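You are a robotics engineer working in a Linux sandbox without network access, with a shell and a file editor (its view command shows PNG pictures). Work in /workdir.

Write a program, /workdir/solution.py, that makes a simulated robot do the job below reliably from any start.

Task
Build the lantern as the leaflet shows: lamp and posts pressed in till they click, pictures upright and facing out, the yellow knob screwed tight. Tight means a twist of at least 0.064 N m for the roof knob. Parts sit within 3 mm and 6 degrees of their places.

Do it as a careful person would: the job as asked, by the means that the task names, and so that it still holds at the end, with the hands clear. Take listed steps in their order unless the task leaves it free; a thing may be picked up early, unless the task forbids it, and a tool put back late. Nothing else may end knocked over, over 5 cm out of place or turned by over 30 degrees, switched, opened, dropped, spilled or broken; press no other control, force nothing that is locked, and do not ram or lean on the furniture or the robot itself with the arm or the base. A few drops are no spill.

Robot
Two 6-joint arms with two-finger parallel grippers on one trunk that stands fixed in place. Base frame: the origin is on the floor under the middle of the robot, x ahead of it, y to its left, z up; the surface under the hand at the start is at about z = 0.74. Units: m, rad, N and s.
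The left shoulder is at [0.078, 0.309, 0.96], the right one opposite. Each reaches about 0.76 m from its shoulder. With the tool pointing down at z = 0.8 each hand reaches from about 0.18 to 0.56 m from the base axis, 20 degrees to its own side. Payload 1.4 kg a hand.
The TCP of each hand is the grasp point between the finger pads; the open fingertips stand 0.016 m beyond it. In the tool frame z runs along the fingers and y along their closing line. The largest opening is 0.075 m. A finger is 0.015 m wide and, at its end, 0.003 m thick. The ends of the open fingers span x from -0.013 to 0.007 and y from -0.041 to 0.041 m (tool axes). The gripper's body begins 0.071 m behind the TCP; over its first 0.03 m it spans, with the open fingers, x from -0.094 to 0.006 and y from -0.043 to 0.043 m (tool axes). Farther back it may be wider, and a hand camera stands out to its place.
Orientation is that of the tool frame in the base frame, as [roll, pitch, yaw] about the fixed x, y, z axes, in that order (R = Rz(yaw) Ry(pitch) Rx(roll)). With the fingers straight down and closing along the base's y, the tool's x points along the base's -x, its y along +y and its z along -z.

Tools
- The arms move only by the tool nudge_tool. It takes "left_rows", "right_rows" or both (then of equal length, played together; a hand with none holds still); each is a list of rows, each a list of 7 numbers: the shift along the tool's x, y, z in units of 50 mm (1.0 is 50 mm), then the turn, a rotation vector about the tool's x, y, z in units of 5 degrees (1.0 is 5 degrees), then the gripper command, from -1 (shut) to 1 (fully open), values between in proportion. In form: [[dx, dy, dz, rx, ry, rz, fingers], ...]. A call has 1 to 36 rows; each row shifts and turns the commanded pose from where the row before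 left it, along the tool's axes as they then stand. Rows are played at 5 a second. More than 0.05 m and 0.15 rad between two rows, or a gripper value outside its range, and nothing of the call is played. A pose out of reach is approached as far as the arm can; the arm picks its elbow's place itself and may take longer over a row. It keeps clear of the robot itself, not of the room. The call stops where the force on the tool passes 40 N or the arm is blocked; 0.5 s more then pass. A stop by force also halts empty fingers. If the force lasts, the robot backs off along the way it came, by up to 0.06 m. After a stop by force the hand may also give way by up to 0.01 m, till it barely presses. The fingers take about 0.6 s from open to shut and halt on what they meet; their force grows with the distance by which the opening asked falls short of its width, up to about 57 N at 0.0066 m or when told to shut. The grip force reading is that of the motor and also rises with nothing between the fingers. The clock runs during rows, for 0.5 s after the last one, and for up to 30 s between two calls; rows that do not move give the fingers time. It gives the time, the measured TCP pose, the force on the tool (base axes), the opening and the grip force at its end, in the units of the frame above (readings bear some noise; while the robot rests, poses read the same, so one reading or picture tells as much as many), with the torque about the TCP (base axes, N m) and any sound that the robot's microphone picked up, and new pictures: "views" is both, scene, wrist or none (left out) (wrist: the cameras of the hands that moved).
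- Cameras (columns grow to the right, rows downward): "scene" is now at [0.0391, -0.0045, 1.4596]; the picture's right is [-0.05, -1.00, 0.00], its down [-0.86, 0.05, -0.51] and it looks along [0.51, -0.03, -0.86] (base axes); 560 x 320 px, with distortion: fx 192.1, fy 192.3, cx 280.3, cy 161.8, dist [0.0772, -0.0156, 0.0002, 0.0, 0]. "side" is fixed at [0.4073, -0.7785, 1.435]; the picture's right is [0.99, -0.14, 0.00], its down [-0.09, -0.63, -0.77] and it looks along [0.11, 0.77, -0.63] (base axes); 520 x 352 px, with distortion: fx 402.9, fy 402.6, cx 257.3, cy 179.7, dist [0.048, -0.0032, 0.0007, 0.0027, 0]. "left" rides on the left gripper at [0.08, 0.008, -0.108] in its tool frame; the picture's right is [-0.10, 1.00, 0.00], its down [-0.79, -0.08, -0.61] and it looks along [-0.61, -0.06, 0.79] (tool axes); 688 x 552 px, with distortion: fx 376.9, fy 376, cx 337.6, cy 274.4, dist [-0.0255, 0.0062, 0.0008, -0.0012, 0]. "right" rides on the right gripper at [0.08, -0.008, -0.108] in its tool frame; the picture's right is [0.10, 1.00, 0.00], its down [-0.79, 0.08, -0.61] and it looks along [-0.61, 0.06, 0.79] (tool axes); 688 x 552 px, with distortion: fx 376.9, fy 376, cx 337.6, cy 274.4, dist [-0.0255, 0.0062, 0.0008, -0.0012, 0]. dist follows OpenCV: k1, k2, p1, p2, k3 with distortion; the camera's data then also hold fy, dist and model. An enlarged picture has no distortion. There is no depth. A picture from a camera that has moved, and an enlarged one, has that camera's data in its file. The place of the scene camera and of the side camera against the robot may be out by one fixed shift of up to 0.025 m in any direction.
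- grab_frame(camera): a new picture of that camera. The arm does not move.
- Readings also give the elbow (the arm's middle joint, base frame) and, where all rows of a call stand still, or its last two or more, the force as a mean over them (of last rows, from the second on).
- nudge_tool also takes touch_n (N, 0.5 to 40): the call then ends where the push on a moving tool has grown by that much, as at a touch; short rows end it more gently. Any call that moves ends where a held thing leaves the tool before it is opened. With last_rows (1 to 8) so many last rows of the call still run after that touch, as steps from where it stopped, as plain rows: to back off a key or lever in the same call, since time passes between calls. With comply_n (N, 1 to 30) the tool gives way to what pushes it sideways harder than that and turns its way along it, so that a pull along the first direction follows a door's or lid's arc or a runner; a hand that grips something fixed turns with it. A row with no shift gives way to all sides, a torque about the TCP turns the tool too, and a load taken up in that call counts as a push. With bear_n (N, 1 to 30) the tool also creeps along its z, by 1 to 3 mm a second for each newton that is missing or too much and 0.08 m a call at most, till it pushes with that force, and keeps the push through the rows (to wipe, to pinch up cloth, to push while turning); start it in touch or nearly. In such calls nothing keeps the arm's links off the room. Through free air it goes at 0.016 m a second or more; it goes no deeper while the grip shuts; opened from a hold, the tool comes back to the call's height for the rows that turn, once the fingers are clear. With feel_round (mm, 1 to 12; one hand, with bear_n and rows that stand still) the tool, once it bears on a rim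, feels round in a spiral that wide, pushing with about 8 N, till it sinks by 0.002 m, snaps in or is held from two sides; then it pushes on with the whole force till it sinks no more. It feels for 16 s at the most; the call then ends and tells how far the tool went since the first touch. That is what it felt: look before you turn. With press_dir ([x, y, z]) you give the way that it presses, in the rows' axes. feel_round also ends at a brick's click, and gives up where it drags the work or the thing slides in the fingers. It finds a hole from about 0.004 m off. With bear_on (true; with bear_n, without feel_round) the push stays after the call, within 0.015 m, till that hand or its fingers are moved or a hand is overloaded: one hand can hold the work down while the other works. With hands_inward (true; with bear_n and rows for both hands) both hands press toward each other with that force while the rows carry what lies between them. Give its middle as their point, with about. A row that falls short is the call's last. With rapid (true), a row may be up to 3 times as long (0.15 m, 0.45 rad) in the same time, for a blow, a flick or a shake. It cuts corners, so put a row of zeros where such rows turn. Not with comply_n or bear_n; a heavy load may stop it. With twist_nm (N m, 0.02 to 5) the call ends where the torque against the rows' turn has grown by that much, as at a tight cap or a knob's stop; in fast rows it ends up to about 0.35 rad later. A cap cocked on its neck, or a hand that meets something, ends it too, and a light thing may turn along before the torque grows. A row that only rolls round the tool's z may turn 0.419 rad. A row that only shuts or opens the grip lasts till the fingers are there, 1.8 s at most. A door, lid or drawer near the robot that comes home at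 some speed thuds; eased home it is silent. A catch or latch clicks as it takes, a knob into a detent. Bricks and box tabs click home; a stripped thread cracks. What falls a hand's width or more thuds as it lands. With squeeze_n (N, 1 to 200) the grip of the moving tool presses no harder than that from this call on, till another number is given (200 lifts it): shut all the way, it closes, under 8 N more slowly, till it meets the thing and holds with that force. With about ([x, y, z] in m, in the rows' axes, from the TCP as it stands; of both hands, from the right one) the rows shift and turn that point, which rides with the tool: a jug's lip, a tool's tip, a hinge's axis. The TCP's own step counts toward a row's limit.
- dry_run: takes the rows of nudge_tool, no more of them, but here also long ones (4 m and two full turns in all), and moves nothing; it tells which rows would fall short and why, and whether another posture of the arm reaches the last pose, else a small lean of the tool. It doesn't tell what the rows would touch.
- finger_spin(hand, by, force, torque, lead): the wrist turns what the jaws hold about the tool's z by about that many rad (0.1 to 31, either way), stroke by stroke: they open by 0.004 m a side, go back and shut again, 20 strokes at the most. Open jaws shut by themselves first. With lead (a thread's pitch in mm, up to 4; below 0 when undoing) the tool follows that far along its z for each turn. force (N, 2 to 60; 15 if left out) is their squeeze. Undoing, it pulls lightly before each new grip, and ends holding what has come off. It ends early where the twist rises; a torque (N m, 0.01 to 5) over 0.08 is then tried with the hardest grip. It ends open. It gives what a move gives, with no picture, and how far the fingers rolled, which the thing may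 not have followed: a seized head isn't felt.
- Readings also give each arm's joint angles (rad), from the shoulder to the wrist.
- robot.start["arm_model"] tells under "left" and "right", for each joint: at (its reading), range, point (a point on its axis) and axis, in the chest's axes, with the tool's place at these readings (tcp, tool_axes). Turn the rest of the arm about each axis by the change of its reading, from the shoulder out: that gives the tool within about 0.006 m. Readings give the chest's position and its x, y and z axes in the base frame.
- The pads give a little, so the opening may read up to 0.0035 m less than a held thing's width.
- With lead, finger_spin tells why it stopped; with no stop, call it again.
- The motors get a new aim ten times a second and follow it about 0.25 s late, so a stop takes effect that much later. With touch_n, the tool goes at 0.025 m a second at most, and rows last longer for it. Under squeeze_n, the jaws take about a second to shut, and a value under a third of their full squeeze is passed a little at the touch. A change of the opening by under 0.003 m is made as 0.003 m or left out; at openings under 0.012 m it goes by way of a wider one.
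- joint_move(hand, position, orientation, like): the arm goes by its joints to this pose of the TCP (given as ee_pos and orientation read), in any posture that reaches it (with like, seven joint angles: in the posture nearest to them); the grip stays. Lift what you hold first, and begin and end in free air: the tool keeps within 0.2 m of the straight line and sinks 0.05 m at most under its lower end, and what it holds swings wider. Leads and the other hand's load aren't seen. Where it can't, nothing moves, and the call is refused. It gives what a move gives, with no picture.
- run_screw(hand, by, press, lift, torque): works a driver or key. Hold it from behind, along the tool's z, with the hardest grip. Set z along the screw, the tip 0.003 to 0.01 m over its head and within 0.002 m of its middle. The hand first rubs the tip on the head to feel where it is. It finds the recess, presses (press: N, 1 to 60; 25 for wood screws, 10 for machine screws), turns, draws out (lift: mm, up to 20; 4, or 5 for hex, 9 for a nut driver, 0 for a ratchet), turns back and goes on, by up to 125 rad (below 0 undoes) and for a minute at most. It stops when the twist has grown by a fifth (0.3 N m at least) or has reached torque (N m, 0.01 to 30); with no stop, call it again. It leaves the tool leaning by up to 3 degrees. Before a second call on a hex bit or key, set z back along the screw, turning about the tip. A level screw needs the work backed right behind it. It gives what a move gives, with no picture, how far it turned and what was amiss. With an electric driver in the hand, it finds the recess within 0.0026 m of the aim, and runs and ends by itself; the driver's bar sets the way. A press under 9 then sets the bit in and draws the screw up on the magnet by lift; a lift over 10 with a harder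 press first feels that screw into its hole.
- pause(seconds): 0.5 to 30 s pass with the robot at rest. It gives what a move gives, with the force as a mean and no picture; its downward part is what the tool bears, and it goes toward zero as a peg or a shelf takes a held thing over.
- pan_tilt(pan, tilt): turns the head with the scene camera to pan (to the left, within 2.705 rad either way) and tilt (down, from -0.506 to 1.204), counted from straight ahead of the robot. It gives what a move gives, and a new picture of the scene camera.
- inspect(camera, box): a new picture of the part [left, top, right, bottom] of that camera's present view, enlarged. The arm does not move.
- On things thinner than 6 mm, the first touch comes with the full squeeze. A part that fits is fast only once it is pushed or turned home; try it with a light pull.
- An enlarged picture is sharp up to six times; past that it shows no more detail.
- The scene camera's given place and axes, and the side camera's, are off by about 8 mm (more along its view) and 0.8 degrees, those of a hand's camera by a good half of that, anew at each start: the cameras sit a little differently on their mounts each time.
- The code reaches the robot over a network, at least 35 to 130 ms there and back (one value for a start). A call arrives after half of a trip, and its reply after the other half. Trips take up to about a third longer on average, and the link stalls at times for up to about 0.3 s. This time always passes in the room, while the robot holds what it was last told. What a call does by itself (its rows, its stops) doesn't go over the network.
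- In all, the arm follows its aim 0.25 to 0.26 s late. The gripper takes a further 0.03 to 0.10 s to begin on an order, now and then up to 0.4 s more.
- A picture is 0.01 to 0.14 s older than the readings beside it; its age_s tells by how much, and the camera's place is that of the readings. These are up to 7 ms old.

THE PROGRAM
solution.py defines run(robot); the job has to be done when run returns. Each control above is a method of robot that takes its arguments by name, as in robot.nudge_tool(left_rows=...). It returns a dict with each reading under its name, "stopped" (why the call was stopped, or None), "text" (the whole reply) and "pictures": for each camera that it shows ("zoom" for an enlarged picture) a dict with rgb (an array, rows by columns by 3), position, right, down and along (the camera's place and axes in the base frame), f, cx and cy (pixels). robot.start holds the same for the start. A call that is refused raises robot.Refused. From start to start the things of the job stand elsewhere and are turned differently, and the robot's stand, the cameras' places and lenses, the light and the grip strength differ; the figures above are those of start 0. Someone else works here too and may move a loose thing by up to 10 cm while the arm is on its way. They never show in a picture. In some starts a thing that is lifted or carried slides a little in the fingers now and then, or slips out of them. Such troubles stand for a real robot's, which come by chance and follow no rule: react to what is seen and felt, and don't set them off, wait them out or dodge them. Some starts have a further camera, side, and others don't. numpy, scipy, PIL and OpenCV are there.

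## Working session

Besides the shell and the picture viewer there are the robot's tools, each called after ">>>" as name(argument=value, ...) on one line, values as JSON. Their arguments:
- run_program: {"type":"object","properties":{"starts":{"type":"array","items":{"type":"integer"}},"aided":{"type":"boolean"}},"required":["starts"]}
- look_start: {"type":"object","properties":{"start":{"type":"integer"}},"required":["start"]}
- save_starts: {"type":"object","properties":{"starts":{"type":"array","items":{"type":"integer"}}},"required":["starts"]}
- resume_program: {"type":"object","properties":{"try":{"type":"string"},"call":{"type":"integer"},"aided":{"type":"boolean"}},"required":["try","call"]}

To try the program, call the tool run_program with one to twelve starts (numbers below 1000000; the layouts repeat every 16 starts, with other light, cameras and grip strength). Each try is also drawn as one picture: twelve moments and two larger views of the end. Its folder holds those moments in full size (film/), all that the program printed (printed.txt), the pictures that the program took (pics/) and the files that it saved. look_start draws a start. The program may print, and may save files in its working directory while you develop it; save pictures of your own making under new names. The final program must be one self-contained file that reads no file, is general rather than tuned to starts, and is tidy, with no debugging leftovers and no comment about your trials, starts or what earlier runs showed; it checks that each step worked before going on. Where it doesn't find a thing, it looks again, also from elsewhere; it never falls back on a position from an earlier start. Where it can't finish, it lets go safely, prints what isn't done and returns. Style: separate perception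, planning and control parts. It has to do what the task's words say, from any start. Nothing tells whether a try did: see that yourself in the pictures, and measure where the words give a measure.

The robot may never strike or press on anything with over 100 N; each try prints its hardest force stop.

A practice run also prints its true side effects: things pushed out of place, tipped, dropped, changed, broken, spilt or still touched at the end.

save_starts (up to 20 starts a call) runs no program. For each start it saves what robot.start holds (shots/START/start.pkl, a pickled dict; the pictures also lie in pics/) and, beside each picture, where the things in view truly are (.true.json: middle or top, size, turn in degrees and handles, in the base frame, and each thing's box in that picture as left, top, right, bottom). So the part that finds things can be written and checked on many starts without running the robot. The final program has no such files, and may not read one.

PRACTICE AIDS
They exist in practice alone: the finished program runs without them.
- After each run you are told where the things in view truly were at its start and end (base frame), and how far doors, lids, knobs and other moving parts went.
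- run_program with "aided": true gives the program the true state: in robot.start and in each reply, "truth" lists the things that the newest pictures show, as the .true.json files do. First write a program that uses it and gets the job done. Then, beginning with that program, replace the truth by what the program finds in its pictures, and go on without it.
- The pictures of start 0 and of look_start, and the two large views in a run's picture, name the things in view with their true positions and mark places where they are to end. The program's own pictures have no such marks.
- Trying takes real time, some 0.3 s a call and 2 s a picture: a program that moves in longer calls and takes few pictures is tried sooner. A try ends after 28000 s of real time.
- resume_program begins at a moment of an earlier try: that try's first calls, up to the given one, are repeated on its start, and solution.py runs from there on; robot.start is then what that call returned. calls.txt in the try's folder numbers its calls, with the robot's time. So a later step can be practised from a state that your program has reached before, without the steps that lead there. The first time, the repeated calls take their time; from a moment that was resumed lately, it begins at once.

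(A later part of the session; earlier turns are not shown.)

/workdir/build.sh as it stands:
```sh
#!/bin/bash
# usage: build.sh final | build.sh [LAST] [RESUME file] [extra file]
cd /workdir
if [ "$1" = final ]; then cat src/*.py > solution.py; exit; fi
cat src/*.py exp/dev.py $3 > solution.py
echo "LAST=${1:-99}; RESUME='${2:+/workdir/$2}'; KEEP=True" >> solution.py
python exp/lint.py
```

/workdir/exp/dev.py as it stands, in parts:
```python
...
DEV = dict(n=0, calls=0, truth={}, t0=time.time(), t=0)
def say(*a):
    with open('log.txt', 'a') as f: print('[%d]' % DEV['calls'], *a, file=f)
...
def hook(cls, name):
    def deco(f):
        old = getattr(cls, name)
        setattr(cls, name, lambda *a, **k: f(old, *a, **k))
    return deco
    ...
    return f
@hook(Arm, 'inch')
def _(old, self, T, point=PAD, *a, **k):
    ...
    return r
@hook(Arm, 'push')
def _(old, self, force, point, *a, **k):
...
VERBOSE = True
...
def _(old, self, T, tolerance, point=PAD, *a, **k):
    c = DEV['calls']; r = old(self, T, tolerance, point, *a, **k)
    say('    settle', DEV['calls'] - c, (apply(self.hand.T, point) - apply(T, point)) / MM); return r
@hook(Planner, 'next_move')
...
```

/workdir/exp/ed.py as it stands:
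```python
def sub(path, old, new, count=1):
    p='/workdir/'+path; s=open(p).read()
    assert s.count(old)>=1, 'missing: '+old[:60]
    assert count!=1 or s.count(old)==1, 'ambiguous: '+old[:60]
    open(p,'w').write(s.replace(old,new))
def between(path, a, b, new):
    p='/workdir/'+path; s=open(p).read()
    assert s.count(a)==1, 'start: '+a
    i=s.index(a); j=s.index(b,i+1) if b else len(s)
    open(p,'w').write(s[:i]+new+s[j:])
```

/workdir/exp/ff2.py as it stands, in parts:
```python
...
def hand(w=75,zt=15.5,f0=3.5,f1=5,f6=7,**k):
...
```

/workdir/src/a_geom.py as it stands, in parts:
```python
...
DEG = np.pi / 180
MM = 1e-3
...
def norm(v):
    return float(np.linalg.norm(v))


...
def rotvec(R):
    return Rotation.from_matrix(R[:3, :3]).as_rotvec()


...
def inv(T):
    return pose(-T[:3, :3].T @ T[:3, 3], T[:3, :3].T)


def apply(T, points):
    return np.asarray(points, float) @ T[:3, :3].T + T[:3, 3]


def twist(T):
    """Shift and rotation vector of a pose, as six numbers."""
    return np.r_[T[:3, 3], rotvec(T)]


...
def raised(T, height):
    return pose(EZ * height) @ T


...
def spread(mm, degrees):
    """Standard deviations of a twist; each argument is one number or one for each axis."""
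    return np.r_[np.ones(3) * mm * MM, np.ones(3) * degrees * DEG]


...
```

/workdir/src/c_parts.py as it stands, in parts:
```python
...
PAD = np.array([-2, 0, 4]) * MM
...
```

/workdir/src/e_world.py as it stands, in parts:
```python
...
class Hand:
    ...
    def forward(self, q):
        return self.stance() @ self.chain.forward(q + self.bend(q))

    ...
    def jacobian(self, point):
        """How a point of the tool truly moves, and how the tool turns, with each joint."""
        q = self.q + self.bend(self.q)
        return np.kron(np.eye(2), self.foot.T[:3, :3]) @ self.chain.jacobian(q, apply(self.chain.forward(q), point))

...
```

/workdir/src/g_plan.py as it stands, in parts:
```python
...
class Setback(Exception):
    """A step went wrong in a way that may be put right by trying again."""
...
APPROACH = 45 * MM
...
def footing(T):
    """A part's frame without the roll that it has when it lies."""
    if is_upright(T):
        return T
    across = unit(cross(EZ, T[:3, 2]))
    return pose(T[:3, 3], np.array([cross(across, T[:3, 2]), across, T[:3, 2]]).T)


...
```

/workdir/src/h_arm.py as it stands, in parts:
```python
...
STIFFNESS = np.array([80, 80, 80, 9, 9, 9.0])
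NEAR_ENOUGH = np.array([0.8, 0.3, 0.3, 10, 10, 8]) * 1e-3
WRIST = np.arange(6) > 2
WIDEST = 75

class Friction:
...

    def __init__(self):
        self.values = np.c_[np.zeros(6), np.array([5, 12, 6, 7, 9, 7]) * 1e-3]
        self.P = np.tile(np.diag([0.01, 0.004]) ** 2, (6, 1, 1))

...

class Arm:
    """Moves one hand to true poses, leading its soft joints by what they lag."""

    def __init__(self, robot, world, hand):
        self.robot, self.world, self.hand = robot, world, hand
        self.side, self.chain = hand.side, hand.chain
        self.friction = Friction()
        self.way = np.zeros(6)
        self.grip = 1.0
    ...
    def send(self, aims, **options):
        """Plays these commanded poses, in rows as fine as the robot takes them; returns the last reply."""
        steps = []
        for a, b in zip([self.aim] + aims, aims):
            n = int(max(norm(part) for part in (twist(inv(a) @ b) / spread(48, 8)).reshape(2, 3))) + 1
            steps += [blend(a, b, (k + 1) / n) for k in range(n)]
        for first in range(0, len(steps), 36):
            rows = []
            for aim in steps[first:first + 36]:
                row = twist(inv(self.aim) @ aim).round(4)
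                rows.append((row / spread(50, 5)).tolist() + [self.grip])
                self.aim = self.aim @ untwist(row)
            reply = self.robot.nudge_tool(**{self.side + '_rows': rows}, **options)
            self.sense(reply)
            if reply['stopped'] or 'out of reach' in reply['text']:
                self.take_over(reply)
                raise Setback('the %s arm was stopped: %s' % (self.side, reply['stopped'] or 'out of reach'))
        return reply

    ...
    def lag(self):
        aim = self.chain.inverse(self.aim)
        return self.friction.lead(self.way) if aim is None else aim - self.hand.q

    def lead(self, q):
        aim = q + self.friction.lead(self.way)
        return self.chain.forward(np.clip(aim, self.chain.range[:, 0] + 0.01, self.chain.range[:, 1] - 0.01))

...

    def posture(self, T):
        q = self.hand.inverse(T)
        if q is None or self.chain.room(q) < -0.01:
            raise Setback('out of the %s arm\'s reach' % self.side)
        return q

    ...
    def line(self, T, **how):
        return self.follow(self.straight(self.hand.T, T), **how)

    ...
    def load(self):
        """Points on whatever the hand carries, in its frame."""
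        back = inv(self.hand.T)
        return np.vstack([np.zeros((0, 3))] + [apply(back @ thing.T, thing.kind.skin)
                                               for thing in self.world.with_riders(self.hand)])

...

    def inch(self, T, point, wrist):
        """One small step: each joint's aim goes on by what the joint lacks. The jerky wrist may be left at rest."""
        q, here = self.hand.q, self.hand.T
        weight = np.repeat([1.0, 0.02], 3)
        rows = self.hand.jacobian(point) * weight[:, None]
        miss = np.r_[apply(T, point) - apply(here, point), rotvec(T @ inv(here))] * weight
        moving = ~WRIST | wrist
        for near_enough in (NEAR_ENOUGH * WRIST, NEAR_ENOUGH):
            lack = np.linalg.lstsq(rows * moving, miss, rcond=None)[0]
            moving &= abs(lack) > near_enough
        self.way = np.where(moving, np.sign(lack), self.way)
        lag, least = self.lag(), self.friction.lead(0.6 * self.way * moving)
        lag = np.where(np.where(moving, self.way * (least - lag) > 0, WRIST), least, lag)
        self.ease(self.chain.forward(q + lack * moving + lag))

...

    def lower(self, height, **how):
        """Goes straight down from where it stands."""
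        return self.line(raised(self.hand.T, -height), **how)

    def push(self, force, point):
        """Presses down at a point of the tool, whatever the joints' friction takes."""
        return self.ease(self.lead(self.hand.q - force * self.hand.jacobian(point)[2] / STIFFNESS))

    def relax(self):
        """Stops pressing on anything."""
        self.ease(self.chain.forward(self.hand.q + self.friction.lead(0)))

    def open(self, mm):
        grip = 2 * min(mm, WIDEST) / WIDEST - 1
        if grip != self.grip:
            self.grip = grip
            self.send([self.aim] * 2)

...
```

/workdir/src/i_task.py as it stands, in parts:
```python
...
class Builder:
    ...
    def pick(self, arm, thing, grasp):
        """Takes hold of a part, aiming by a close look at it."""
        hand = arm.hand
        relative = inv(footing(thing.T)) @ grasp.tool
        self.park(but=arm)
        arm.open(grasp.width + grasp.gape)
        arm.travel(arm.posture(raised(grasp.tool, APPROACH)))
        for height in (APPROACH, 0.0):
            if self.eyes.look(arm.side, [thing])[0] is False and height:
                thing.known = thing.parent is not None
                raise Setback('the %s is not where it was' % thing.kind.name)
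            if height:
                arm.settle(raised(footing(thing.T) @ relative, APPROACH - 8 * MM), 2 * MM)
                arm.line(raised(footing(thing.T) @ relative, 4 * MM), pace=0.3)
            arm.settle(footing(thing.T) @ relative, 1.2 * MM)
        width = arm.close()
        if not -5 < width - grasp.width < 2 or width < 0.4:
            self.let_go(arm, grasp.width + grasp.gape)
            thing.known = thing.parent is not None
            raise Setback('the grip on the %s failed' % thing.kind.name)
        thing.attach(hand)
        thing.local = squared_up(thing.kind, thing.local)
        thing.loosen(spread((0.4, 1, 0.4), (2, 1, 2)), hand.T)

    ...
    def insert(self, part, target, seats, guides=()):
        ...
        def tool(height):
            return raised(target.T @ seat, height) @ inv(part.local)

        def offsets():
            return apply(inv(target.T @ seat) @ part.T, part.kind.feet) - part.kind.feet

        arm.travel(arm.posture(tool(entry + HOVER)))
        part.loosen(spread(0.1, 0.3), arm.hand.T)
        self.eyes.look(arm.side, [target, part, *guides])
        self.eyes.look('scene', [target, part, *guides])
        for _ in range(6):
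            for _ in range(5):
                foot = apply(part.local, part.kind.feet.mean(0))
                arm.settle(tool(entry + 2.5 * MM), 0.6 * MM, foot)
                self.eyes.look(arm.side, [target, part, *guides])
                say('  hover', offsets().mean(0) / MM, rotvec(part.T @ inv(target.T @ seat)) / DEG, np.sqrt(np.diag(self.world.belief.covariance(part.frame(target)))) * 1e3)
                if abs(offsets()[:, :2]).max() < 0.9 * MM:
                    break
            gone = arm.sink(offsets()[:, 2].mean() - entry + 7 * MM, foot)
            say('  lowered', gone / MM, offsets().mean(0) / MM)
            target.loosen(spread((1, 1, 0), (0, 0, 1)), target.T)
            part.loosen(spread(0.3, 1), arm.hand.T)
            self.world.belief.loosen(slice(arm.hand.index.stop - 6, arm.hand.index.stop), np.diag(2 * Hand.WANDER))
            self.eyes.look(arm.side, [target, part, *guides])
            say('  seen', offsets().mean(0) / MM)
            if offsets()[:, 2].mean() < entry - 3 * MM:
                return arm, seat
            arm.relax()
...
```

View /workdir/start0/pics/000_side.png

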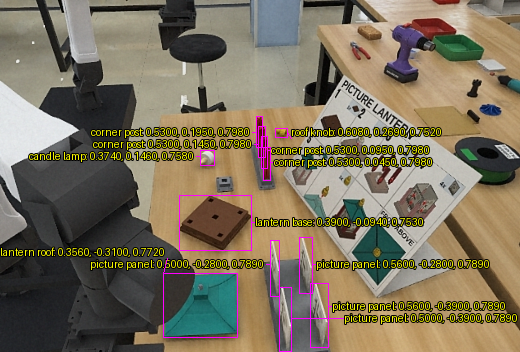

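```bash
cd /workdir && cat exp/x1.py; cat runs/025*/log.txt | tail -60; ls runs; cat exp/ed.py; cat exp/lint.py | head -30
```

```text
def extra(b):
    arm=b.arms[b.world.hands['left']]; h=arm.hand; ch=arm.chain; rng=np.random.default_rng(1)
    T=pose((.33,-.05,.88),rot(EZ*-50*DEG)@rot(-EY*20*DEG)@DOWN)
    arm.take_over(b.robot.pause(seconds=.5))
    arm.travel(arm.posture(T)); q0=h.q.copy(); arm.ease(ch.forward(q0)); tip=(.03,0,.08)
    P=dict(lin3=np.r_[.5,np.linspace(1,0,4),0],lin8=np.r_[.5,np.linspace(1,0,9),0],lin16=np.r_[.5,np.linspace(1,0,17),0],quad=np.r_[.5,np.linspace(1,0,11)**2,0],dith=np.r_[np.linspace(.8,0,13)*(-1)**np.arange(13),0],
      dith2=np.r_[np.repeat(np.linspace(.7,0.1,8)*(-1)**np.arange(8),2),0,0])
    up=np.linalg.solve(ch.jacobian(q0,apply(ch.forward(q0),tip)),[0,0,12,0,0,0]); say(up); E=np.eye(6)
    for tag,amp,names in (('J4',E[3]*45,P),('J3',E[2]*30,P),('up+J1',up+E[0]*20,('lin8','lin16','quad')),('all',np.array([20,-40,-25,45,0,0]),P)):
        for name in names:
            O=[];X=[]
            for i in range(8):
                qa=q0+rng.uniform(-4e-3,4e-3,6)*(abs(amp)>10); q=h.q
                arm.send([ch.forward(qa+amp*1e-3*s) for s in P[name]])
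                O.append((qa-h.q)*1e3); X.append(rot(EZ*55*DEG)@(apply(ch.forward(h.q),tip)-apply(ch.forward(qa),tip))*1e3)
            say(tag,name,'lag',np.mean(O,0)[:5],'sd',np.std(O,0)[:5],'tip',np.std(X,0))
[36] ALL DONE
[40] [ -0.  -10.9 -31.8  42.7  -0.   -0. ]
[48] J4 lin3 lag [  1.8   0.7   0.5 -13.4   1.9] sd [0.8 0.2 1.5 3.5 0.6] tip [1.  0.3 0.4]
[56] J4 lin8 lag [  0.8   0.8  -1.9 -10.9  -0.6] sd [1.  0.3 1.6 6.3 0.6] tip [1.7 0.5 0.3]
[64] J4 lin16 lag [  0.1   0.9  -0.4 -11.6  -2.9] sd [0.9 0.2 1.6 3.5 1.6] tip [0.8 0.2 0.3]
[72] J4 quad lag [ -1.1   0.7  -0.4 -10.7  -5.2] sd [0.5 0.3 2.7 4.1 0.8] tip [1.5 0.2 0.8]
[80] J4 dith lag [-1.   0.7 -1.3 -1.6 -5.8] sd [0.6 0.3 3.1 2.5 0.6] tip [0.8 0.2 0.8]
[88] J4 dith2 lag [-3.2  0.6 -3.  -1.1 -7.1] sd [0.9 0.3 2.9 1.7 0.4] tip [1.  0.3 0.8]
[96] J3 lin3 lag [-3.1  0.3 -6.3 -2.  -6.9] sd [1.1 0.6 1.6 1.2 0.5] tip [0.8 0.5 0.5]
[104] J3 lin8 lag [-1.7 -0.4 -5.8 -2.4 -6. ] sd [0.8 0.4 4.6 1.5 0.8] tip [1.3 0.2 1.2]
[112] J3 lin16 lag [-0.7 -0.6 -4.  -2.9 -4.6] sd [0.7 0.6 2.3 0.7 1.4] tip [0.9 0.2 0.8]
[120] J3 quad lag [-0.6 -1.1 -4.4 -1.5 -1.2] sd [1.  0.4 4.4 1.5 0.4] tip [1.5 0.5 1.3]
[128] J3 dith lag [-0.  -1.2 -1.1 -2.  -0.4] sd [0.4 0.3 1.9 2.  0.4] tip [0.7 0.1 0.6]
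[136] J3 dith2 lag [ 0.8 -1.1 -4.6  1.1  0.8] sd [0.8 0.2 4.7 3.3 0.8] tip [0.8 0.4 1.2]
[144] up+J1 lin8 lag [-3.4 -0.7  1.9 -7.3  2.6] sd [1.3 2.3 4.8 4.3 0.9] tip [1.2 0.5 1.8]
[152] up+J1 lin16 lag [-3.3  0.7 -2.9 -1.   3.1] sd [1.2 2.1 3.8 2.7 0.8] tip [0.9 0.6 1.2]
[160] up+J1 quad lag [-2.7  1.5 -6.1  1.9  3.4] sd [0.7 1.7 2.4 2.3 0.8] tip [0.8 0.3 0.8]
[168] all lin3 lag [ -2.3  23.5 -11.7   8.9   3.6] sd [2.6 1.6 5.7 4.9 0.7] tip [1.  1.2 1.6]
[176] all lin8 lag [ -1.3  21.3 -10.2   6.4   5.3] sd [2.1 3.7 3.1 2.6 1. ] tip [0.9 1.  1.4]
[184] all lin16 lag [-0.7 21.1 -7.6  3.6  7.2] sd [1.5 1.6 4.4 3.  0.7] tip [0.9 0.7 1. ]
[192] all quad lag [ 0.5 19.2 -8.5  3.5 10.6] sd [0.7 1.8 2.7 2.8 1.2] tip [0.7 0.5 0.9]
[200] all dith lag [  4.8   3.5 -12.3  10.6  13.7] sd [1.5 5.  6.1 5.7 0.8] tip [1.  0.5 1.7]
[208] all dith2 lag [ 5.2  2.6 -8.1  7.3 15.5] sd [1.7 4.6 4.1 4.7 0.8] tip [1.  0.9 2. ]
002_start3
003_start0
004_start0
005_start0
006_start18
006_start2
007_start0
008_start0
008_start5
009_start0
010_start0
011_start0
011_start14
012_start0
013_start0
014_start0
015_start0
016_start0
017_start0
018_start0
019_start0
020_start0
021_start0
022_start0
023_start0
024_start0
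025_start0
def sub(path, old, new, count=1):
    p='/workdir/'+path; s=open(p).read()
    assert s.count(old)>=1, 'missing: '+old[:60]
    assert count!=1 or s.count(old)==1, 'ambiguous: '+old[:60]
    open(p,'w').write(s.replace(old,new))
def between(path, a, b, new):
    p='/workdir/'+path; s=open(p).read()
    assert s.count(a)==1, 'start: '+a
    i=s.index(a); j=s.index(b,i+1) if b else len(s)
    open(p,'w').write(s[:i]+new+s[j:])
import dis,builtins,types,re,ast
src=open('/workdir/solution.py').read(); code=compile(src,'s','exec')
def walk(c):
    yield c
    for k in c.co_consts:
        if isinstance(k,types.CodeType): yield from walk(k)
ins=[i for c in walk(code) for i in dis.get_instructions(c)]
stored={i.argval for i in ins if i.opname in('STORE_NAME','STORE_GLOBAL','STORE_ATTR')}|set(dir(builtins))|{'__name__','__annotations__'}
bad={i.argval for i in ins if i.opname in('LOAD_GLOBAL','LOAD_NAME')}-stored-{'extra'}
tree=ast.parse(src); stored|={n.target.id for n in ast.walk(tree) if isinstance(n,ast.AnnAssign)}
bad|={m for m in re.findall(r'\b(?:self|arm|hand|world|eyes|planner|thing|part|kind|belief|space|grasp|move|target|base)\.(\w+)',src) if m not in stored}
if bad: print('UNDEFINED',bad)
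import sys
if len(sys.argv)>1:
    names={n.name for n in ast.walk(tree) if isinstance(n,(ast.FunctionDef,ast.ClassDef))}|{t.id for n in tree.body if isinstance(n,ast.Assign) for t in n.targets if isinstance(t,ast.Name)}
    print('unused',[n for n in names if len(re.findall(r'\b%s\b'%n,src))<2],'long',[k+1 for k,l in enumerate(src.split('\n')) if len(l)>120])
```

```bash
cd /workdir && grep -v "inch" runs/021*/log.txt | cut -c1-170 | head -150; cat runs/021*/printed.txt | tail -30
```

```text
[36] STEP 2 the lamp real 43s
[37]     v001 scene base ok 0.92/269 [2] [-0.4  0.3  0.9] [ 0.  -0.2  0. ]
[38]     v002 scene lamp ok 0.97/70 [0] [-0.1 -0.   0. ] [-0.2 -0.1  0. ]
[38]   PLAN lamp from [371.7 148.6 758.3] left w38 c=1.3 tilt 35 yaw -130 -> [389.3 -91.8 765.8]  0.2s
[42]     v003 left lamp ok 1.00/84 [1] [-1.1  0.4 -0. ] [0.8 0.2 0.2]
[43]     settle 1 [-1.1  1.3 -0.5]
[46]     settle 2 [-0.5 -0.8 -0.7]
[47]     v004 left lamp ok 0.93/77 [1] [-0.4 -0.2  0.5] [-0.4 -0.5  0.1]
[47]     settle 0 [-0.1 -0.6 -0.8]
[51]     v005 left lamp ok 0.99/66 [0] [-0.1  0.2  0.1] [0.4 0.7 0.1]
[54]     v006 left base ok 0.96/204 [2] [-0.5 -0.7 -0.4] [-0.3 -0.1  0. ]
[54]     v007 left lamp ok 0.84/56 [1] [0.  0.  0.1] [-0.2  0.1 -0.1]
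[55]     v008 scene base ok 0.99/101 [3] [-0.   0.1  0.3] [ 0.1 -0.7 -0. ]
[55]     v009 scene lamp NOT SEEN 0.00/0 [] [0. 0. 0.] [0. 0. 0.]
[61]     settle 6 [ 1.1 -1.8  1.1]
[62]     v010 left base ok 0.92/215 [3] [0.6 0.4 0.9] [-0.  -0.1  0.1]
[62]     v011 left lamp ok 0.84/56 [0] [ 0.1 -0.2  0.1] [-0.2  0.1 -0.1]
[62]   hover [ 1.6 -1.4 11.8] [ 0.2 -0.  -0. ] [ 0.5  0.2  0.1  4.5  6.  11.5]
[68]     settle 6 [ 2.7 -1.3  2.7]
[69]     v012 left base ok 0.94/206 [2] [ 0.7  0.5 -0.1] [-0.  -0.   0.2]
[69]     v013 left lamp ok 0.93/62 [0] [ 0.1 -0.1  0. ] [-0.1 -0.1 -0.2]
[69]   hover [ 2.8 -0.2 14.4] [ 0.  -0.4  0. ] [ 0.5  0.1  0.1  4.2  5.5 10.7]
[75]     settle 6 [ 0.1 -0.5 -0.1]
[76]     v014 left base ok 0.93/219 [1] [-0.5 -0.2 -0.2] [-0.  0. -0.]
[76]     v015 left lamp ok 0.79/49 [0] [ 0.1 -0.1  0.1] [-0.2 -0.1  0. ]
[76]   hover [ 0.7  0.1 11.5] [ 0.4 -0.1  0.1] [ 0.5  0.1  0.1  3.9  5.1 10.3]
[81]       push 3.0 [-1.2  0.1 -1.3]
[82]       push 5.0 [-0.8 -0.1 -0.4]
[82]   lowered 4.061324680636913 [ 1.5 -0.9  7.5]
[83]     v016 left base ok 0.89/203 [3] [-2.5 -0.7 -1.8] [ 0.1  0.3 -0.4]
[83]     v017 left lamp ok 0.78/49 [0] [ 0.2 -0.2  0.1] [-0.3  0.1 -0.1]
[83]   seen [3.  1.1 9.3]
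[91]     settle 6 [ 0.3 -0.5 -0. ]
[92]     v018 left base ok 0.93/219 [10] [2.3 0.7 1.5] [-0.1 -0.3  0.3]
[92]     v019 left lamp ok 0.75/50 [1] [ 0.2 -0.2  0.1] [-0.6  0.2  0. ]
[92]   hover [-0.8 -2.1 10. ] [0.2 0.4 0.1] [ 0.6  0.2  0.2  6.8 11.3 14.5]
[97]     settle 5 [-0.1  0.5  0.2]
[98]     v020 left base ok 0.89/213 [1] [-0.  -0.1  0.5] [-0.  -0.   0.1]
[98]     v021 left lamp ok 0.71/44 [0] [ 0.1 -0.   0.1] [-0.2 -0.1 -0.1]
[98]   hover [-0.4  0.4 11.2] [0.  0.3 0.3] [ 0.5  0.2  0.2  5.9  9.8 13.6]
[101]       push 3.0 [-4.1  3.9 -5.1]
[104]       push 3.0 [-1.7  1.5 -2.2]
[107]       push 3.0 [-1.2 -0.4 -0.7]
[108]       push 5.0 [-0.4  0.1 -0.7]
[108]   lowered 3.6492459658608034 [-0.  -1.8  7.6]
[109]     v022 left base ok 0.93/215 [2] [-1.6  0.  -1.9] [ 0.3  0.3 -0.3]
[109]     v023 left lamp ok 0.79/53 [0] [-0.1  0.1 -0.1] [ 0.3 -0.  -0.2]
[109]   seen [ 1.2 -0.8  9.4]
[117]     settle 6 [ 0.2 -0.3 -0.2]
[118]     v024 left base ok 0.89/206 [8] [ 1.9 -0.3  2.3] [-0.3 -0.3  0.3]
[118]     v025 left lamp ok 0.79/46 [0] [ 0.2 -0.1  0.1] [-0.2  0.1 -0. ]
[118]   hover [-1.4 -1.   9.1] [ 0.1  0.4 -0.1] [ 0.6  0.2  0.2  6.3 11.1 16.1]
[124]     settle 6 [ 0.9 -2.2  2.3]
[125]     v026 left base ok 0.95/216 [1] [-0.3  0.1 -0. ] [-0.  -0.   0.1]
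[125]     v027 left lamp ok 0.87/58 [0] [-0. -0. -0.] [ 0.1 -0.2 -0. ]
[125]   hover [ 2.2 -1.1 13.8] [-0.3  0.1 -0. ] [ 0.5  0.2  0.2  5.5  8.5 13.9]
[127]     settle 2 [-0.3  0.3  0.1]
[128]     v028 left base ok 0.92/216 [1] [ 0.3 -0.   0.3] [-0.1 -0.  -0. ]
[128]     v029 left lamp ok 0.74/46 [0] [ 0.1 -0.1  0.1] [-0.2 -0.1  0. ]
[128]   hover [-0.5  0.  11.3] [ 0.1  0.4 -0.1] [ 0.5  0.1  0.2  5.   7.9 13.3]
[131]       push 3.0 [-2.3  1.6 -5.8]
[132]   lowered 9.714009155257441 [-0.7 -0.4  1.6]
[133]     v030 left base ok 0.86/187 [0] [-0.3 -0.1 -0.4] [0.1 0.1 0. ]
[133]     v031 left lamp ok 0.86/43 [1] [ 0.7 -0.8  0.2] [-0.  -0.1 -0.1]
[133]   seen [-0.3 -0.1  2.1]
[137]     v032 left base ok 1.00/111 [0] [-0.1  0.1 -0.1] [ 0.  -0.   0.1]
[137]     v033 left lamp ok 0.98/59 [1] [-0.1  0.7 -0.7] [-0.4 -0.6 -0.1]
[137]   left at [-0.5 -0.1  1.8] 0.616545328167024 -0.7455311871276962
[137] STEP 3 room to build real 173s
[137] STEP 4 the lamp's click real 173s
[137]   PLAN lamp from [389.2 -91.3 784.7] left w38 c=1.2 tilt -20 yaw -38 -> [ 319.7 -109.6  767.8]  0.1s
[140]     v034 left lamp ok 1.00/59 [1] [ 0.2 -0.2  0.4] [-0.3 -0.5  0.7]
[141]     settle 1 [ 0.6 -0.4  1.1]
[143]     settle 1 [-0.   0.4 -1.2]
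[144]     v035 left lamp ok 0.98/59 [1] [ 0.4 -0.6  0.3] [-0.3 -0.4  0.5]
[145]     settle 1 [ 0.7  0.7 -1.1]
[148]       push 3 [-0.3 -0.1 -0.3]
[148]   push 3 [-0.7  0.4  1.6] [-2.2, 2.3, 0.1]
[149]       push 8 [-0.8  0.2 -1. ]
[149]   push 8 [-1.4  0.1  0.5] [5.4, -6.8, 4.2]
[150]     >> nudge_tool None ['heard: snap'] ["left joints allow a turn about the tool's z of", 'heard']
[150]       push 14 [-0.9  0.4 -2.4]
[150]   push 14 [-2.4 -0.2 -1.8] [0.9, -2.0, 9.4]
[153]   SETBACK the left arm met something
Traceback (most recent call last):
  File "solution.py", line 2060, in run
    else: step()
          ~~~~^^
  File "solution.py", line 1897, in press_lamp
    arm.rise(APPROACH)
    ~~~~~~~~^^^^^^^^^^
  File "solution.py", line 1577, in rise
    self.line(raised(self.hand.T, height), pace=0.4)
    ~~~~~~~~~^^^^^^^^^^^^^^^^^^^^^^^^^^^^^^^^^^^^^^^
  File "solution.py", line 1570, in line
    return self.follow(self.straight(self.hand.T, T), **how)
           ~~~~~~~~~~~^^^^^^^^^^^^^^^^^^^^^^^^^^^^^^^^^^^^^^
  File "solution.py", line 1555, in follow
    raise Setback('the %s arm met something' % self.side)
<run_path>.Setback: the left arm met something
END real 193s cpu 4s
```

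```bash
cd /workdir && ls runs/021_start0 | grep -v "^v0\|^s0" ; tail -5 runs/021_start0/calls.txt | cut -c1-300; ls runs/021_start0/film; python -c "
import json,glob
f=sorted(glob.glob('shots/0/pics/*scene*.true.json'))[0]
d=json.load(open(f))
for t in (d if isinstance(d,list) else d['things']): print(str(t)[:330])
" | grep -v "post\|panel"
```

```text
calls.txt
film
film.png
fits.pkl
log.txt
pics
printed.txt
solution.py
state_137.pkl
state_36.pkl
149 230.6 s nudge_tool
150 232.0 s nudge_tool
151 233.5 s nudge_tool
152 235.9 s nudge_tool
153 237.3 s nudge_tool
00_0s.png
01_17s.png
02_33s.png
03_61s.png
04_86s.png
05_98s.png
06_122s.png
07_136s.png
08_161s.png
09_190s.png
10_213s.png
11_237s.png
{'name': 'lantern base', 'centre': [0.39, -0.094, 0.753], 'size': [0.122, 0.122, 0.026], 'yaw': 53.0, 'tilt': 0, 'foot_top_z': [0.74, 0.766], 'box': [280, 154, 320, 192]}
{'name': 'lantern roof', 'centre': [0.356, -0.31, 0.772], 'size': [0.132, 0.132, 0.065], 'yaw': -94.0, 'tilt': 0, 'foot_top_z': [0.74, 0.805], 'box': [336, 163, 376, 193]}
{'name': 'candle lamp', 'centre': [0.374, 0.146, 0.758], 'size': [0.036, 0.038, 0.051], 'yaw': -130.0, 'tilt': 90, 'foot_top_z': [0.74, 0.776], 'box': [233, 173, 245, 183]}
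{'name': 'roof knob', 'centre': [0.608, 0.269, 0.752], 'size': [0.025, 0.026, 0.034], 'yaw': 148.0, 'tilt': 90, 'foot_top_z': [0.74, 0.765], 'box': [211, 130, 219, 138]}
```

```bash
cd /workdir && cat > /tmp/e.py <<'EOF'
exec(open('/workdir/exp/ed.py').read())
P='src/h_arm.py'
between(P,'NEAR_ENOUGH = ','WIDEST = ','''RUN_UP = np.array([10, 10, 10, 10, 0, 0]) * 1e-3
HINGES = np.array([0, 1, 1, 1, 0, 0])
''')
between(P,'    def __init__(self):\n        self.values','class Arm:','''    SCATTER = np.array([1, 2, 2.5, 3, 3, 3]) * 1e-3

    def __init__(self):
        self.values = np.c_[np.zeros(6), np.array([4, 12, 6, 7, 9, 7]) * 1e-3]
        self.P = np.tile(np.diag([0.01, 0.004]) ** 2, (6, 1, 1))

    def lead(self, way):
        return self.values[:, 0] + way * self.values[:, 1]

    def learn(self, way, lead, travel):
        h = np.c_[np.ones(6), way]
        Ph = np.einsum('jab,jb->ja', self.P, h) * (way != 0)[:, None]
        gain = Ph / ((Ph * h).sum(1) + self.SCATTER ** 2)[:, None]
        self.values += gain * (lead - self.lead(way))[:, None]
        self.P -= gain[:, :, None] * Ph[:, None, :]
        self.P += np.diag([0.001 + 0.003 * min(travel / 0.3, 1), 0.0003]) ** 2 * (way != 0)[:, None, None]


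''')
sub(P,"""                row = twist(inv(self.aim) @ aim).round(4)
""","""                row = (twist(inv(self.aim) @ aim) / GRAIN).round() * GRAIN
""")
sub(P,"WIDEST = 75","GRAIN = np.repeat([1e-4, 1e-3], 3)\nWIDEST = 75")
between(P,'    def lead(self, q):\n        aim','    def posture','''    def lead(self, q, moving=1):
        aim = q + self.friction.lead(self.way * moving)
        return self.chain.forward(np.clip(aim, self.chain.range[:, 0] + 0.01, self.chain.range[:, 1] - 0.01))

    def glide(self, postures, free=True):
        """Moves through these postures, one for each row; in free air it learns the lag."""
        last = self.hand.q
        travel = abs(np.array(postures) - last).max(0)
        aims = []
        for q in postures:
            self.way = np.clip(self.way + (q - last) / 0.002, -1, 1)
            aims.append(self.lead(q, travel > 0))
            last = q
        self.send(aims + aims[-1:])
        if free:
            if norm(self.chain.forward(last)[:3, 3] - self.chain.forward(self.hand.q)[:3, 3]) > 0.04:
                self.relax()
                raise Setback('the %s arm met something' % self.side)
            self.friction.learn(self.way * (travel > 0), self.lag(), travel.max())

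    def follow(self, *legs, pace=1.0, free=True):
        """Moves through each leg's postures, easing in and out."""
        postures = [self.hand.q]
        for leg in legs:
            path = np.vstack([np.linspace(a, b, 6) for a, b in zip(postures[-1:] + leg, leg)])
            tools = [self.chain.forward(q) for q in path]
            steps = np.array([twist(inv(a) @ b) / spread(30, 6) for a, b in zip(tools, tools[1:])])
            run = np.r_[0, np.linalg.norm(steps.reshape(-1, 2, 3), axis=2).max(1).cumsum()] / pace
            postures += [np.array([np.interp(run[-1] * s * s * (3 - 2 * s), run, joint) for joint in path.T])
                         for s in np.linspace(0, 1, int(1.4 * run[-1]) + 4)[1:]]
        self.glide(postures[1:], free)

''')
between(P,'    def inch(','    def lower(','''    def upward(self, T):
        """How the joints turn for each metre that the tool rises from T."""
        return (self.posture(T) - self.posture(raised(T, -MM))) / MM * HINGES

    def settle(self, T, tolerance, point=PAD, tries=6):
        """Comes down to T until this point of the tool stands true: always alike, so that friction repeats."""
        up = self.upward(T) * 10 * MM
        up = np.copysign(np.maximum(abs(up), RUN_UP), up + 0.0)
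        weight = np.repeat([1.0, 0.02], 3)
        for attempt in range(tries):
            here = self.hand.T
            miss = np.r_[apply(T, point) - apply(here, point), rotvec(T @ inv(here))]
            askew = attempt < 3 and norm(miss[3:] * (1, 1, 1.4)) > 0.8 * DEG + 10 * tolerance
            if askew or norm(miss[:2]) > 5 * MM or abs(miss[2]) > 15 * MM:
                goal = self.posture(T)
            elif norm(miss[:3] * (1, 1, 0.4)) > tolerance:
                rows = self.hand.jacobian(point) * weight[:, None] * (RUN_UP > 0)
                goal = self.hand.q + np.linalg.lstsq(rows, miss * weight, rcond=None)[0] * (RUN_UP > 0)
            else:
                return
            self.glide([(self.hand.q + goal + up) / 2] + [goal + up * s * s for s in np.linspace(1, 0, 11)])

    def sink(self, depth, point):
        """Goes on down slowly from where it settled; tells how far this point of the tool went."""
        start, aim, step = self.hand.T, self.hand.q + self.lag(), self.upward(self.hand.T)
        self.send([self.chain.forward(aim - step * s) for s in np.linspace(0, depth, int(depth / MM) + 3)[1:]])
        return (apply(start, point) - apply(self.hand.T, point))[2]

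''')
sub(P,"return self.follow(self.straight","self.follow(self.straight")
sub(P,"return self.line(raised(self.hand.T, -height)","self.line(raised(self.hand.T, -height)")
sub(P,"self.hand.jacobian(point)[2] / STIFFNESS))","self.hand.jacobian(point)[2] / STIFFNESS, HINGES))")
T='src/i_task.py'
sub(T,"""                arm.settle(raised(footing(thing.T) @ relative, APPROACH - 8 * MM), 2 * MM)
                arm.line(raised(footing(thing.T) @ relative, 4 * MM), pace=0.3)
            arm.settle(footing(thing.T) @ relative, 1.2 * MM)
""","""                arm.settle(raised(footing(thing.T) @ relative, APPROACH - 10 * MM), 2.5 * MM)
                arm.line(raised(footing(thing.T) @ relative, 10 * MM), pace=0.3)
            arm.settle(footing(thing.T) @ relative, 1.3 * MM)
""")
sub(T,"arm.settle(tool(entry + 2.5 * MM), 0.6 * MM, foot)","arm.settle(tool(entry + 3 * MM), 0.7 * MM, foot)")
sub(T,"""            gone = arm.sink(offsets()[:, 2].mean() - entry + 7 * MM, foot)
""","""            gone = arm.sink(offsets()[:, 2].mean() - entry + 4 * MM, foot)
            say('  sunk', gone / MM, offsets().mean(0) / MM)
            for force in (3, 5):
                if offsets()[:, 2].mean() > entry - 6 * MM:
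                    arm.push(force, foot)
""")
between('exp/dev.py',"@hook(Arm, 'inch')","@hook(Arm, 'push')","""@hook(Arm, 'glide')
def _(old, self, postures, *a, **k):
    try: return old(self, postures, *a, **k)
    finally:
        point = DEV.get('point', PAD); T = self.hand.forward(postures[-1]); DEV.setdefault('tries', []).append((apply(self.hand.T, point) - apply(T, point)) / MM)
        if VERBOSE: say('      glide', len(postures), DEV['tries'][-1], 'dq', ((self.hand.q - postures[-1]) * 1e3).round().astype(int), 'lag', (self.lag() * 1e3).round().astype(int))
""")
sub('exp/dev.py',"c = DEV['calls']; r = old(self, T, tolerance, point, *a, **k)\n    say('    settle', DEV['calls'] - c, (apply(self.hand.T, point) - apply(T, point)) / MM); return r",
"DEV['point'] = point; DEV['tries'] = []; r = old(self, T, tolerance, point, *a, **k); DEV['point'] = PAD\n    if DEV['tries']: say('    settle', np.linalg.norm(np.array(DEV['tries'])[:, :2], axis=1), (apply(self.hand.T, point) - apply(T, point)) / MM, rotvec(self.hand.T @ inv(T)) / DEG)\n    return r")
EOF
python /tmp/e.py && ./build.sh 5
```

```text
(no output)
```

>>> run_program(starts=[0], aided=true)

```text
start 0: the program ran to its end; ended at 190 s after 94 calls; force stops 0; side effects: none; picture: runs/026_start0/film.png
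truly, at the start (base frame, m): lantern base middle [0.39, -0.094, 0.753], turned 53.0 degrees; picture panel middle [0.5, -0.28, 0.789], turned -90.0 degrees; picture panel middle [0.56, -0.28, 0.789], turned -90.0 degrees; picture panel middle [0.5, -0.39, 0.789], turned -90.0 degrees; picture panel middle [0.56, -0.39, 0.789], turned -90.0 degrees; lantern roof middle [0.356, -0.31, 0.772], turned -94.0 degrees; corner post middle [0.53, 0.195, 0.798], turned -90.0 degrees; corner post middle [0.53, 0.145, 0.798], turned -90.0 degrees; corner post middle [0.53, 0.095, 0.798], turned -90.0 degrees; corner post middle [0.53, 0.045, 0.798], turned -90.0 degrees; candle lamp middle [0.374, 0.146, 0.758], turned -130.0 degrees; roof knob middle [0.608, 0.269, 0.752], turned 148.0 degrees
truly, at the end (base frame, m): lantern base middle [0.324, -0.111, 0.753], turned 32.0 degrees; picture panel middle [0.5, -0.28, 0.789], turned -90.0 degrees; picture panel middle [0.56, -0.28, 0.789], turned -90.0 degrees; picture panel middle [0.5, -0.39, 0.789], turned -90.0 degrees; picture panel middle [0.56, -0.39, 0.789], turned -90.0 degrees; lantern roof middle [0.356, -0.31, 0.772], turned -94.0 degrees; corner post middle [0.53, 0.195, 0.798], turned -90.0 degrees; corner post middle [0.53, 0.145, 0.798], turned -90.0 degrees; corner post middle [0.53, 0.095, 0.798], turned -90.0 degrees; corner post middle [0.53, 0.045, 0.798], turned -90.0 degrees; candle lamp middle [0.324, -0.111, 0.783], turned 122.0 degrees; roof knob middle [0.608, 0.269, 0.752], turned 148.0 degrees; leaflet middle [0.73, -0.107, 0.873], turned -74.0 degrees
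END real 157s cpu 11s
```

```bash
cd /workdir && sed -n '/STEP 2/,$p' runs/026*/log.txt | grep -v TRUTH | cut -c1-150; grep TRUTH runs/026*/log.txt | grep "base\|lamp"
```

```text
[36] STEP 2 the lamp real 56s
[37]     v024 scene base ok 0.92/275 [1] [-0.4  0.3  0.9] [ 0.  -0.2  0. ]
[38]     v025 scene lamp ok 0.97/70 [0] [-0.1 -0.   0. ] [-0.2 -0.1  0. ]
[38]   PLAN lamp from [371.6 148.2 758.3] left w38 c=1.3 tilt 35 yaw -130 -> [389.1 -92.1 765.8]  0.1s
[41]       glide 43 [-1.8  2.5 -1.4] dq [-3  3  1  9 -4  4] lag [  8  11   5 -12   9  -8]
[42]     v026 left lamp ok 1.00/86 [1] [-0.9  0.2 -0.3] [ 0.3 -0.2  0.2]
[43]       glide 12 [ 0.9  1.3 -0.2] dq [-5  2 -2  2  0 -4] lag [ -3  10   7 -11  -2   0]
[43]     settle [1.6] [-0.2 -0.5 -0.2] [-0.2  0.6 -0.3]
[44]       glide 6 [-1.4 -0.5  0.1] dq [ 2 -5  6  0 -5 -9] lag [  4  15   2 -11  13   8]
[45]       glide 12 [ 2.  -2.2  2.7] dq [  0  -2 -14  14   0   4] lag [ -4  15  -2 -24   2  -2]
[46]       glide 12 [ 0.8  0.1 -0.7] dq [-2  2  0 -7  0  2] lag [ -3  13  -6 -11   2   0]
[46]     settle [3.  0.8] [ 0.8  0.1 -0.6] [-0.4  0.   0.1]
[47]     v027 left lamp ok 0.98/81 [0] [-0.1 -0.5  0.1] [0.1 0.  0. ]
[50]       glide 8 [ 0.3 -0.5 -1.7] dq [  1   5   2 -11   2   6] lag [ -4 -17  -7  14  10  -5]
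[51]     v028 left lamp ok 1.00/66 [0] [-0.1  0.2 -0. ] [0.1 0.2 0.3]
[53]       glide 38 [-3.4 -1.3  0.2] dq [ 6 -4  4  3 -3 -2] lag [  1  16   4 -17  -5   5]
[54]     v029 left base ok 0.96/206 [1] [-0.3 -0.2  0.2] [-0.3 -0.1  0.1]
[54]     v030 left lamp ok 0.77/51 [0] [-0.  0.  0.] [-0.1  0.1 -0.3]
[55]     v031 scene base ok 1.00/90 [2] [0.  0.1 0.3] [ 0.  -0.5 -0.1]
[55]     v032 scene lamp NOT SEEN 0.00/0 [] [0. 0. 0.] [0. 0. 0.]
[56]       glide 12 [ 2.   1.3 -0.2] dq [-3  2 -3  2  4  0] lag [ -4  13   8 -17  -2  -1]
[56]     settle [2.4] [ 0.   0.  -0.2] [ 0.2 -0.2 -0.2]
[57]     v033 left base ok 0.91/219 [0] [-0.3  0.1 -0.2] [ 0.  -0.  -0.1]
[57]     v034 left lamp ok 0.84/51 [0] [-0.   0.   0.1] [ 0.1 -0.2 -0.1]
[57]   hover [ 0.3  0.2 12. ] [ 0.2 -0.2 -0.2] [ 0.5  0.2  0.1  4.8  6.2 10.4]
[58]   sunk 4.31837942671609 [-0.3  0.1  7.7]
[59]       push 3 [-1.3 -0.3 -0.7]
[60]       push 5 [-2.5  0.9 -6.7]
[60]   lowered 4.31837942671609 [-3.6 -1.8  0.3]
[61]     v035 left base ok 0.81/178 [4] [-3.5  0.2 -1.3] [0.2 0.2 0.1]
[61]     v036 left lamp ok 0.71/35 [3] [ 0.7 -0.9  0.5] [-0.5 -0.1 -0.1]
[61]   seen [-0.6 -0.1  1.9]
[64]       glide 8 [-0.1  1.9 -4.2] dq [-2  8 -1  4 -1  0] lag [ -2 -22  -6   4  -5   2]
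[65]     v037 left base ok 1.00/155 [3] [1.9 0.1 2. ] [-0.3 -0.3  0. ]
[65]     v038 left lamp ok 1.00/61 [2] [-1.1  0.9 -2. ] [ 0.2  0.5 -0.2]
[65]   left at [-0.3  0.2  1.8] 0.5250655847474942 -0.9086605762217305
[65] STEP 3 room to build real 103s
[65] STEP 4 the lamp's click real 103s
[65]   PLAN lamp from [388.3 -90.4 784.6] left w38 c=1.2 tilt -0 yaw 52 -> [ 320.  -109.7  767.8]  0.2s
[67]       glide 33 [ 1.8 -1.6  0.2] dq [  2   8 -16   2   6  -4] lag [ -2   4  22 -18   4  -2]
[68]     v039 left lamp ok 1.00/64 [3] [ 1.6 -1.9  1. ] [-0.8 -0.4  0.4]
[69]       glide 12 [ 0.5  0.  -0.1] dq [-1 -1  2 -2  0  3] lag [ -4   7  15 -16   0  -2]
[69]     settle [0.5] [-0.3 -0.2 -0.1] [ 0.1 -0.2 -0.4]
[70]       glide 6 [ 1.6 -0.2  2. ] dq [-2 -3 -1 -1  1  2] lag [ -2  10  17 -15  -9   5]
[71]       glide 12 [-1.1  0.3 -0.9] dq [ 1 -3  9 -4  1  3] lag [ -4  12   6 -11  -1  -3]
[72]       glide 12 [-1.5 -0.4 -0.5] dq [ 3 -3  8 -4  0  2] lag [-6 14  2 -9  0 -2]
[73]       glide 12 [-1.   1.2 -2.4] dq [  0  -3  15 -10   0   0] lag [-5 14 -7 -3  0  0]
[74]       glide 12 [-0.7  0.8 -1.6] dq [ 0 -2 11 -7  0  2] lag [ -6  16 -11  -1   0  -2]
[74]     settle [1.1 1.6 1.6 1. ] [-0.7  0.8 -1.6] [ 0.2 -0.1  0.4]
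[75]     v040 left lamp ok 1.00/58 [1] [-0.   0.  -0.2] [-0.1 -0.   0.6]
[78]       push 3 [-0.7  0.3 -1.1]
[78]   push 3 [-0.2 -0.   0.6] [-3.5, 3.9, 4.2]
[79]       push 8 [-0.   0.2 -1.2]
[79]   push 8 [-0.3  0.1 -0.7] [-2.2, 1.4, 9.4]
[80]     >> nudge_tool None ['heard: snap'] ["left joints allow a turn about the tool's z of", 'heard']
[80]       push 14 [-0.6  0.6 -2. ]
[80]   push 14 [-1.1  0.2 -2.6] [-2.6, 2.4, 15.5]
[82]       glide 8 [ -2.3   4.9 -12.7] dq [-2 31 -9 14  3  2] lag [ -3 -47  -8   3 -12   0]
[83]     v041 left base ok 0.91/155 [0] [ 0.3 -0.4  0.7] [ 0.2  0.6 -0.1]
[83]     v042 left lamp ok 1.00/26 [0] [0.1 0.1 0.2] [0.1 0.1 0. ]
[83]   base under lamp [ 0.   0.2 -0.7 -0.2 -0.   0.5]
[84]       glide 7 [ -3.9   4.  -12.6] dq [ 4 20 12 -5  8  7] lag [  2 -58 -13  -4 -18 -12]
[85]     v043 left lamp ok 0.96/25 [0] [ 0.   0.  -0.1] [0.2 0.1 0. ]
[86]       glide 12 [-0.3  3.8 -6.2] dq [-2  8 10 -6  7 -7] lag [ -5 -12 -19   0 -22  -2]
[87]       glide 12 [ 1.4  1.7 -0.6] dq [-3  3 -3  5  5  2] lag [ -2 -14 -13  -7 -15  -1]
[88]       glide 12 [ 0.1  0.7 -1.4] dq [ 1  5 -4  4  7  3] lag [ -4 -17 -10  -9 -18  -2]
[88]     settle [3.9 2.2 0.8] [ 0.1  0.8 -1.4] [ 0.9 -0.7 -0.4]
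[89]       glide 6 [2.2 0.3 3.7] dq [ -1  -2 -13  13   7  -5] lag [ -2 -13   1 -20 -27   7]
[92]       glide 8 [ 4.5 -6.7 20.3] dq [ -2 -36 -12  -2  -7   1] lag [ -2 -24 -10  12 -12  -3]
[93]     v044 left base ok 0.88/247 [5] [-2.5  4.2 -0.7] [-0.1  0.3 -0.1]
[93] ALL DONE
[94]     TRUTH lantern base [ 324. -111.  753.] 32.0 0 mine off [-1.   1.   0.9] -57.6
[94]     TRUTH candle lamp [ 324. -111.  783.] 122.0 0 mine off [-1.2  0.8  0.9] -58.1
```

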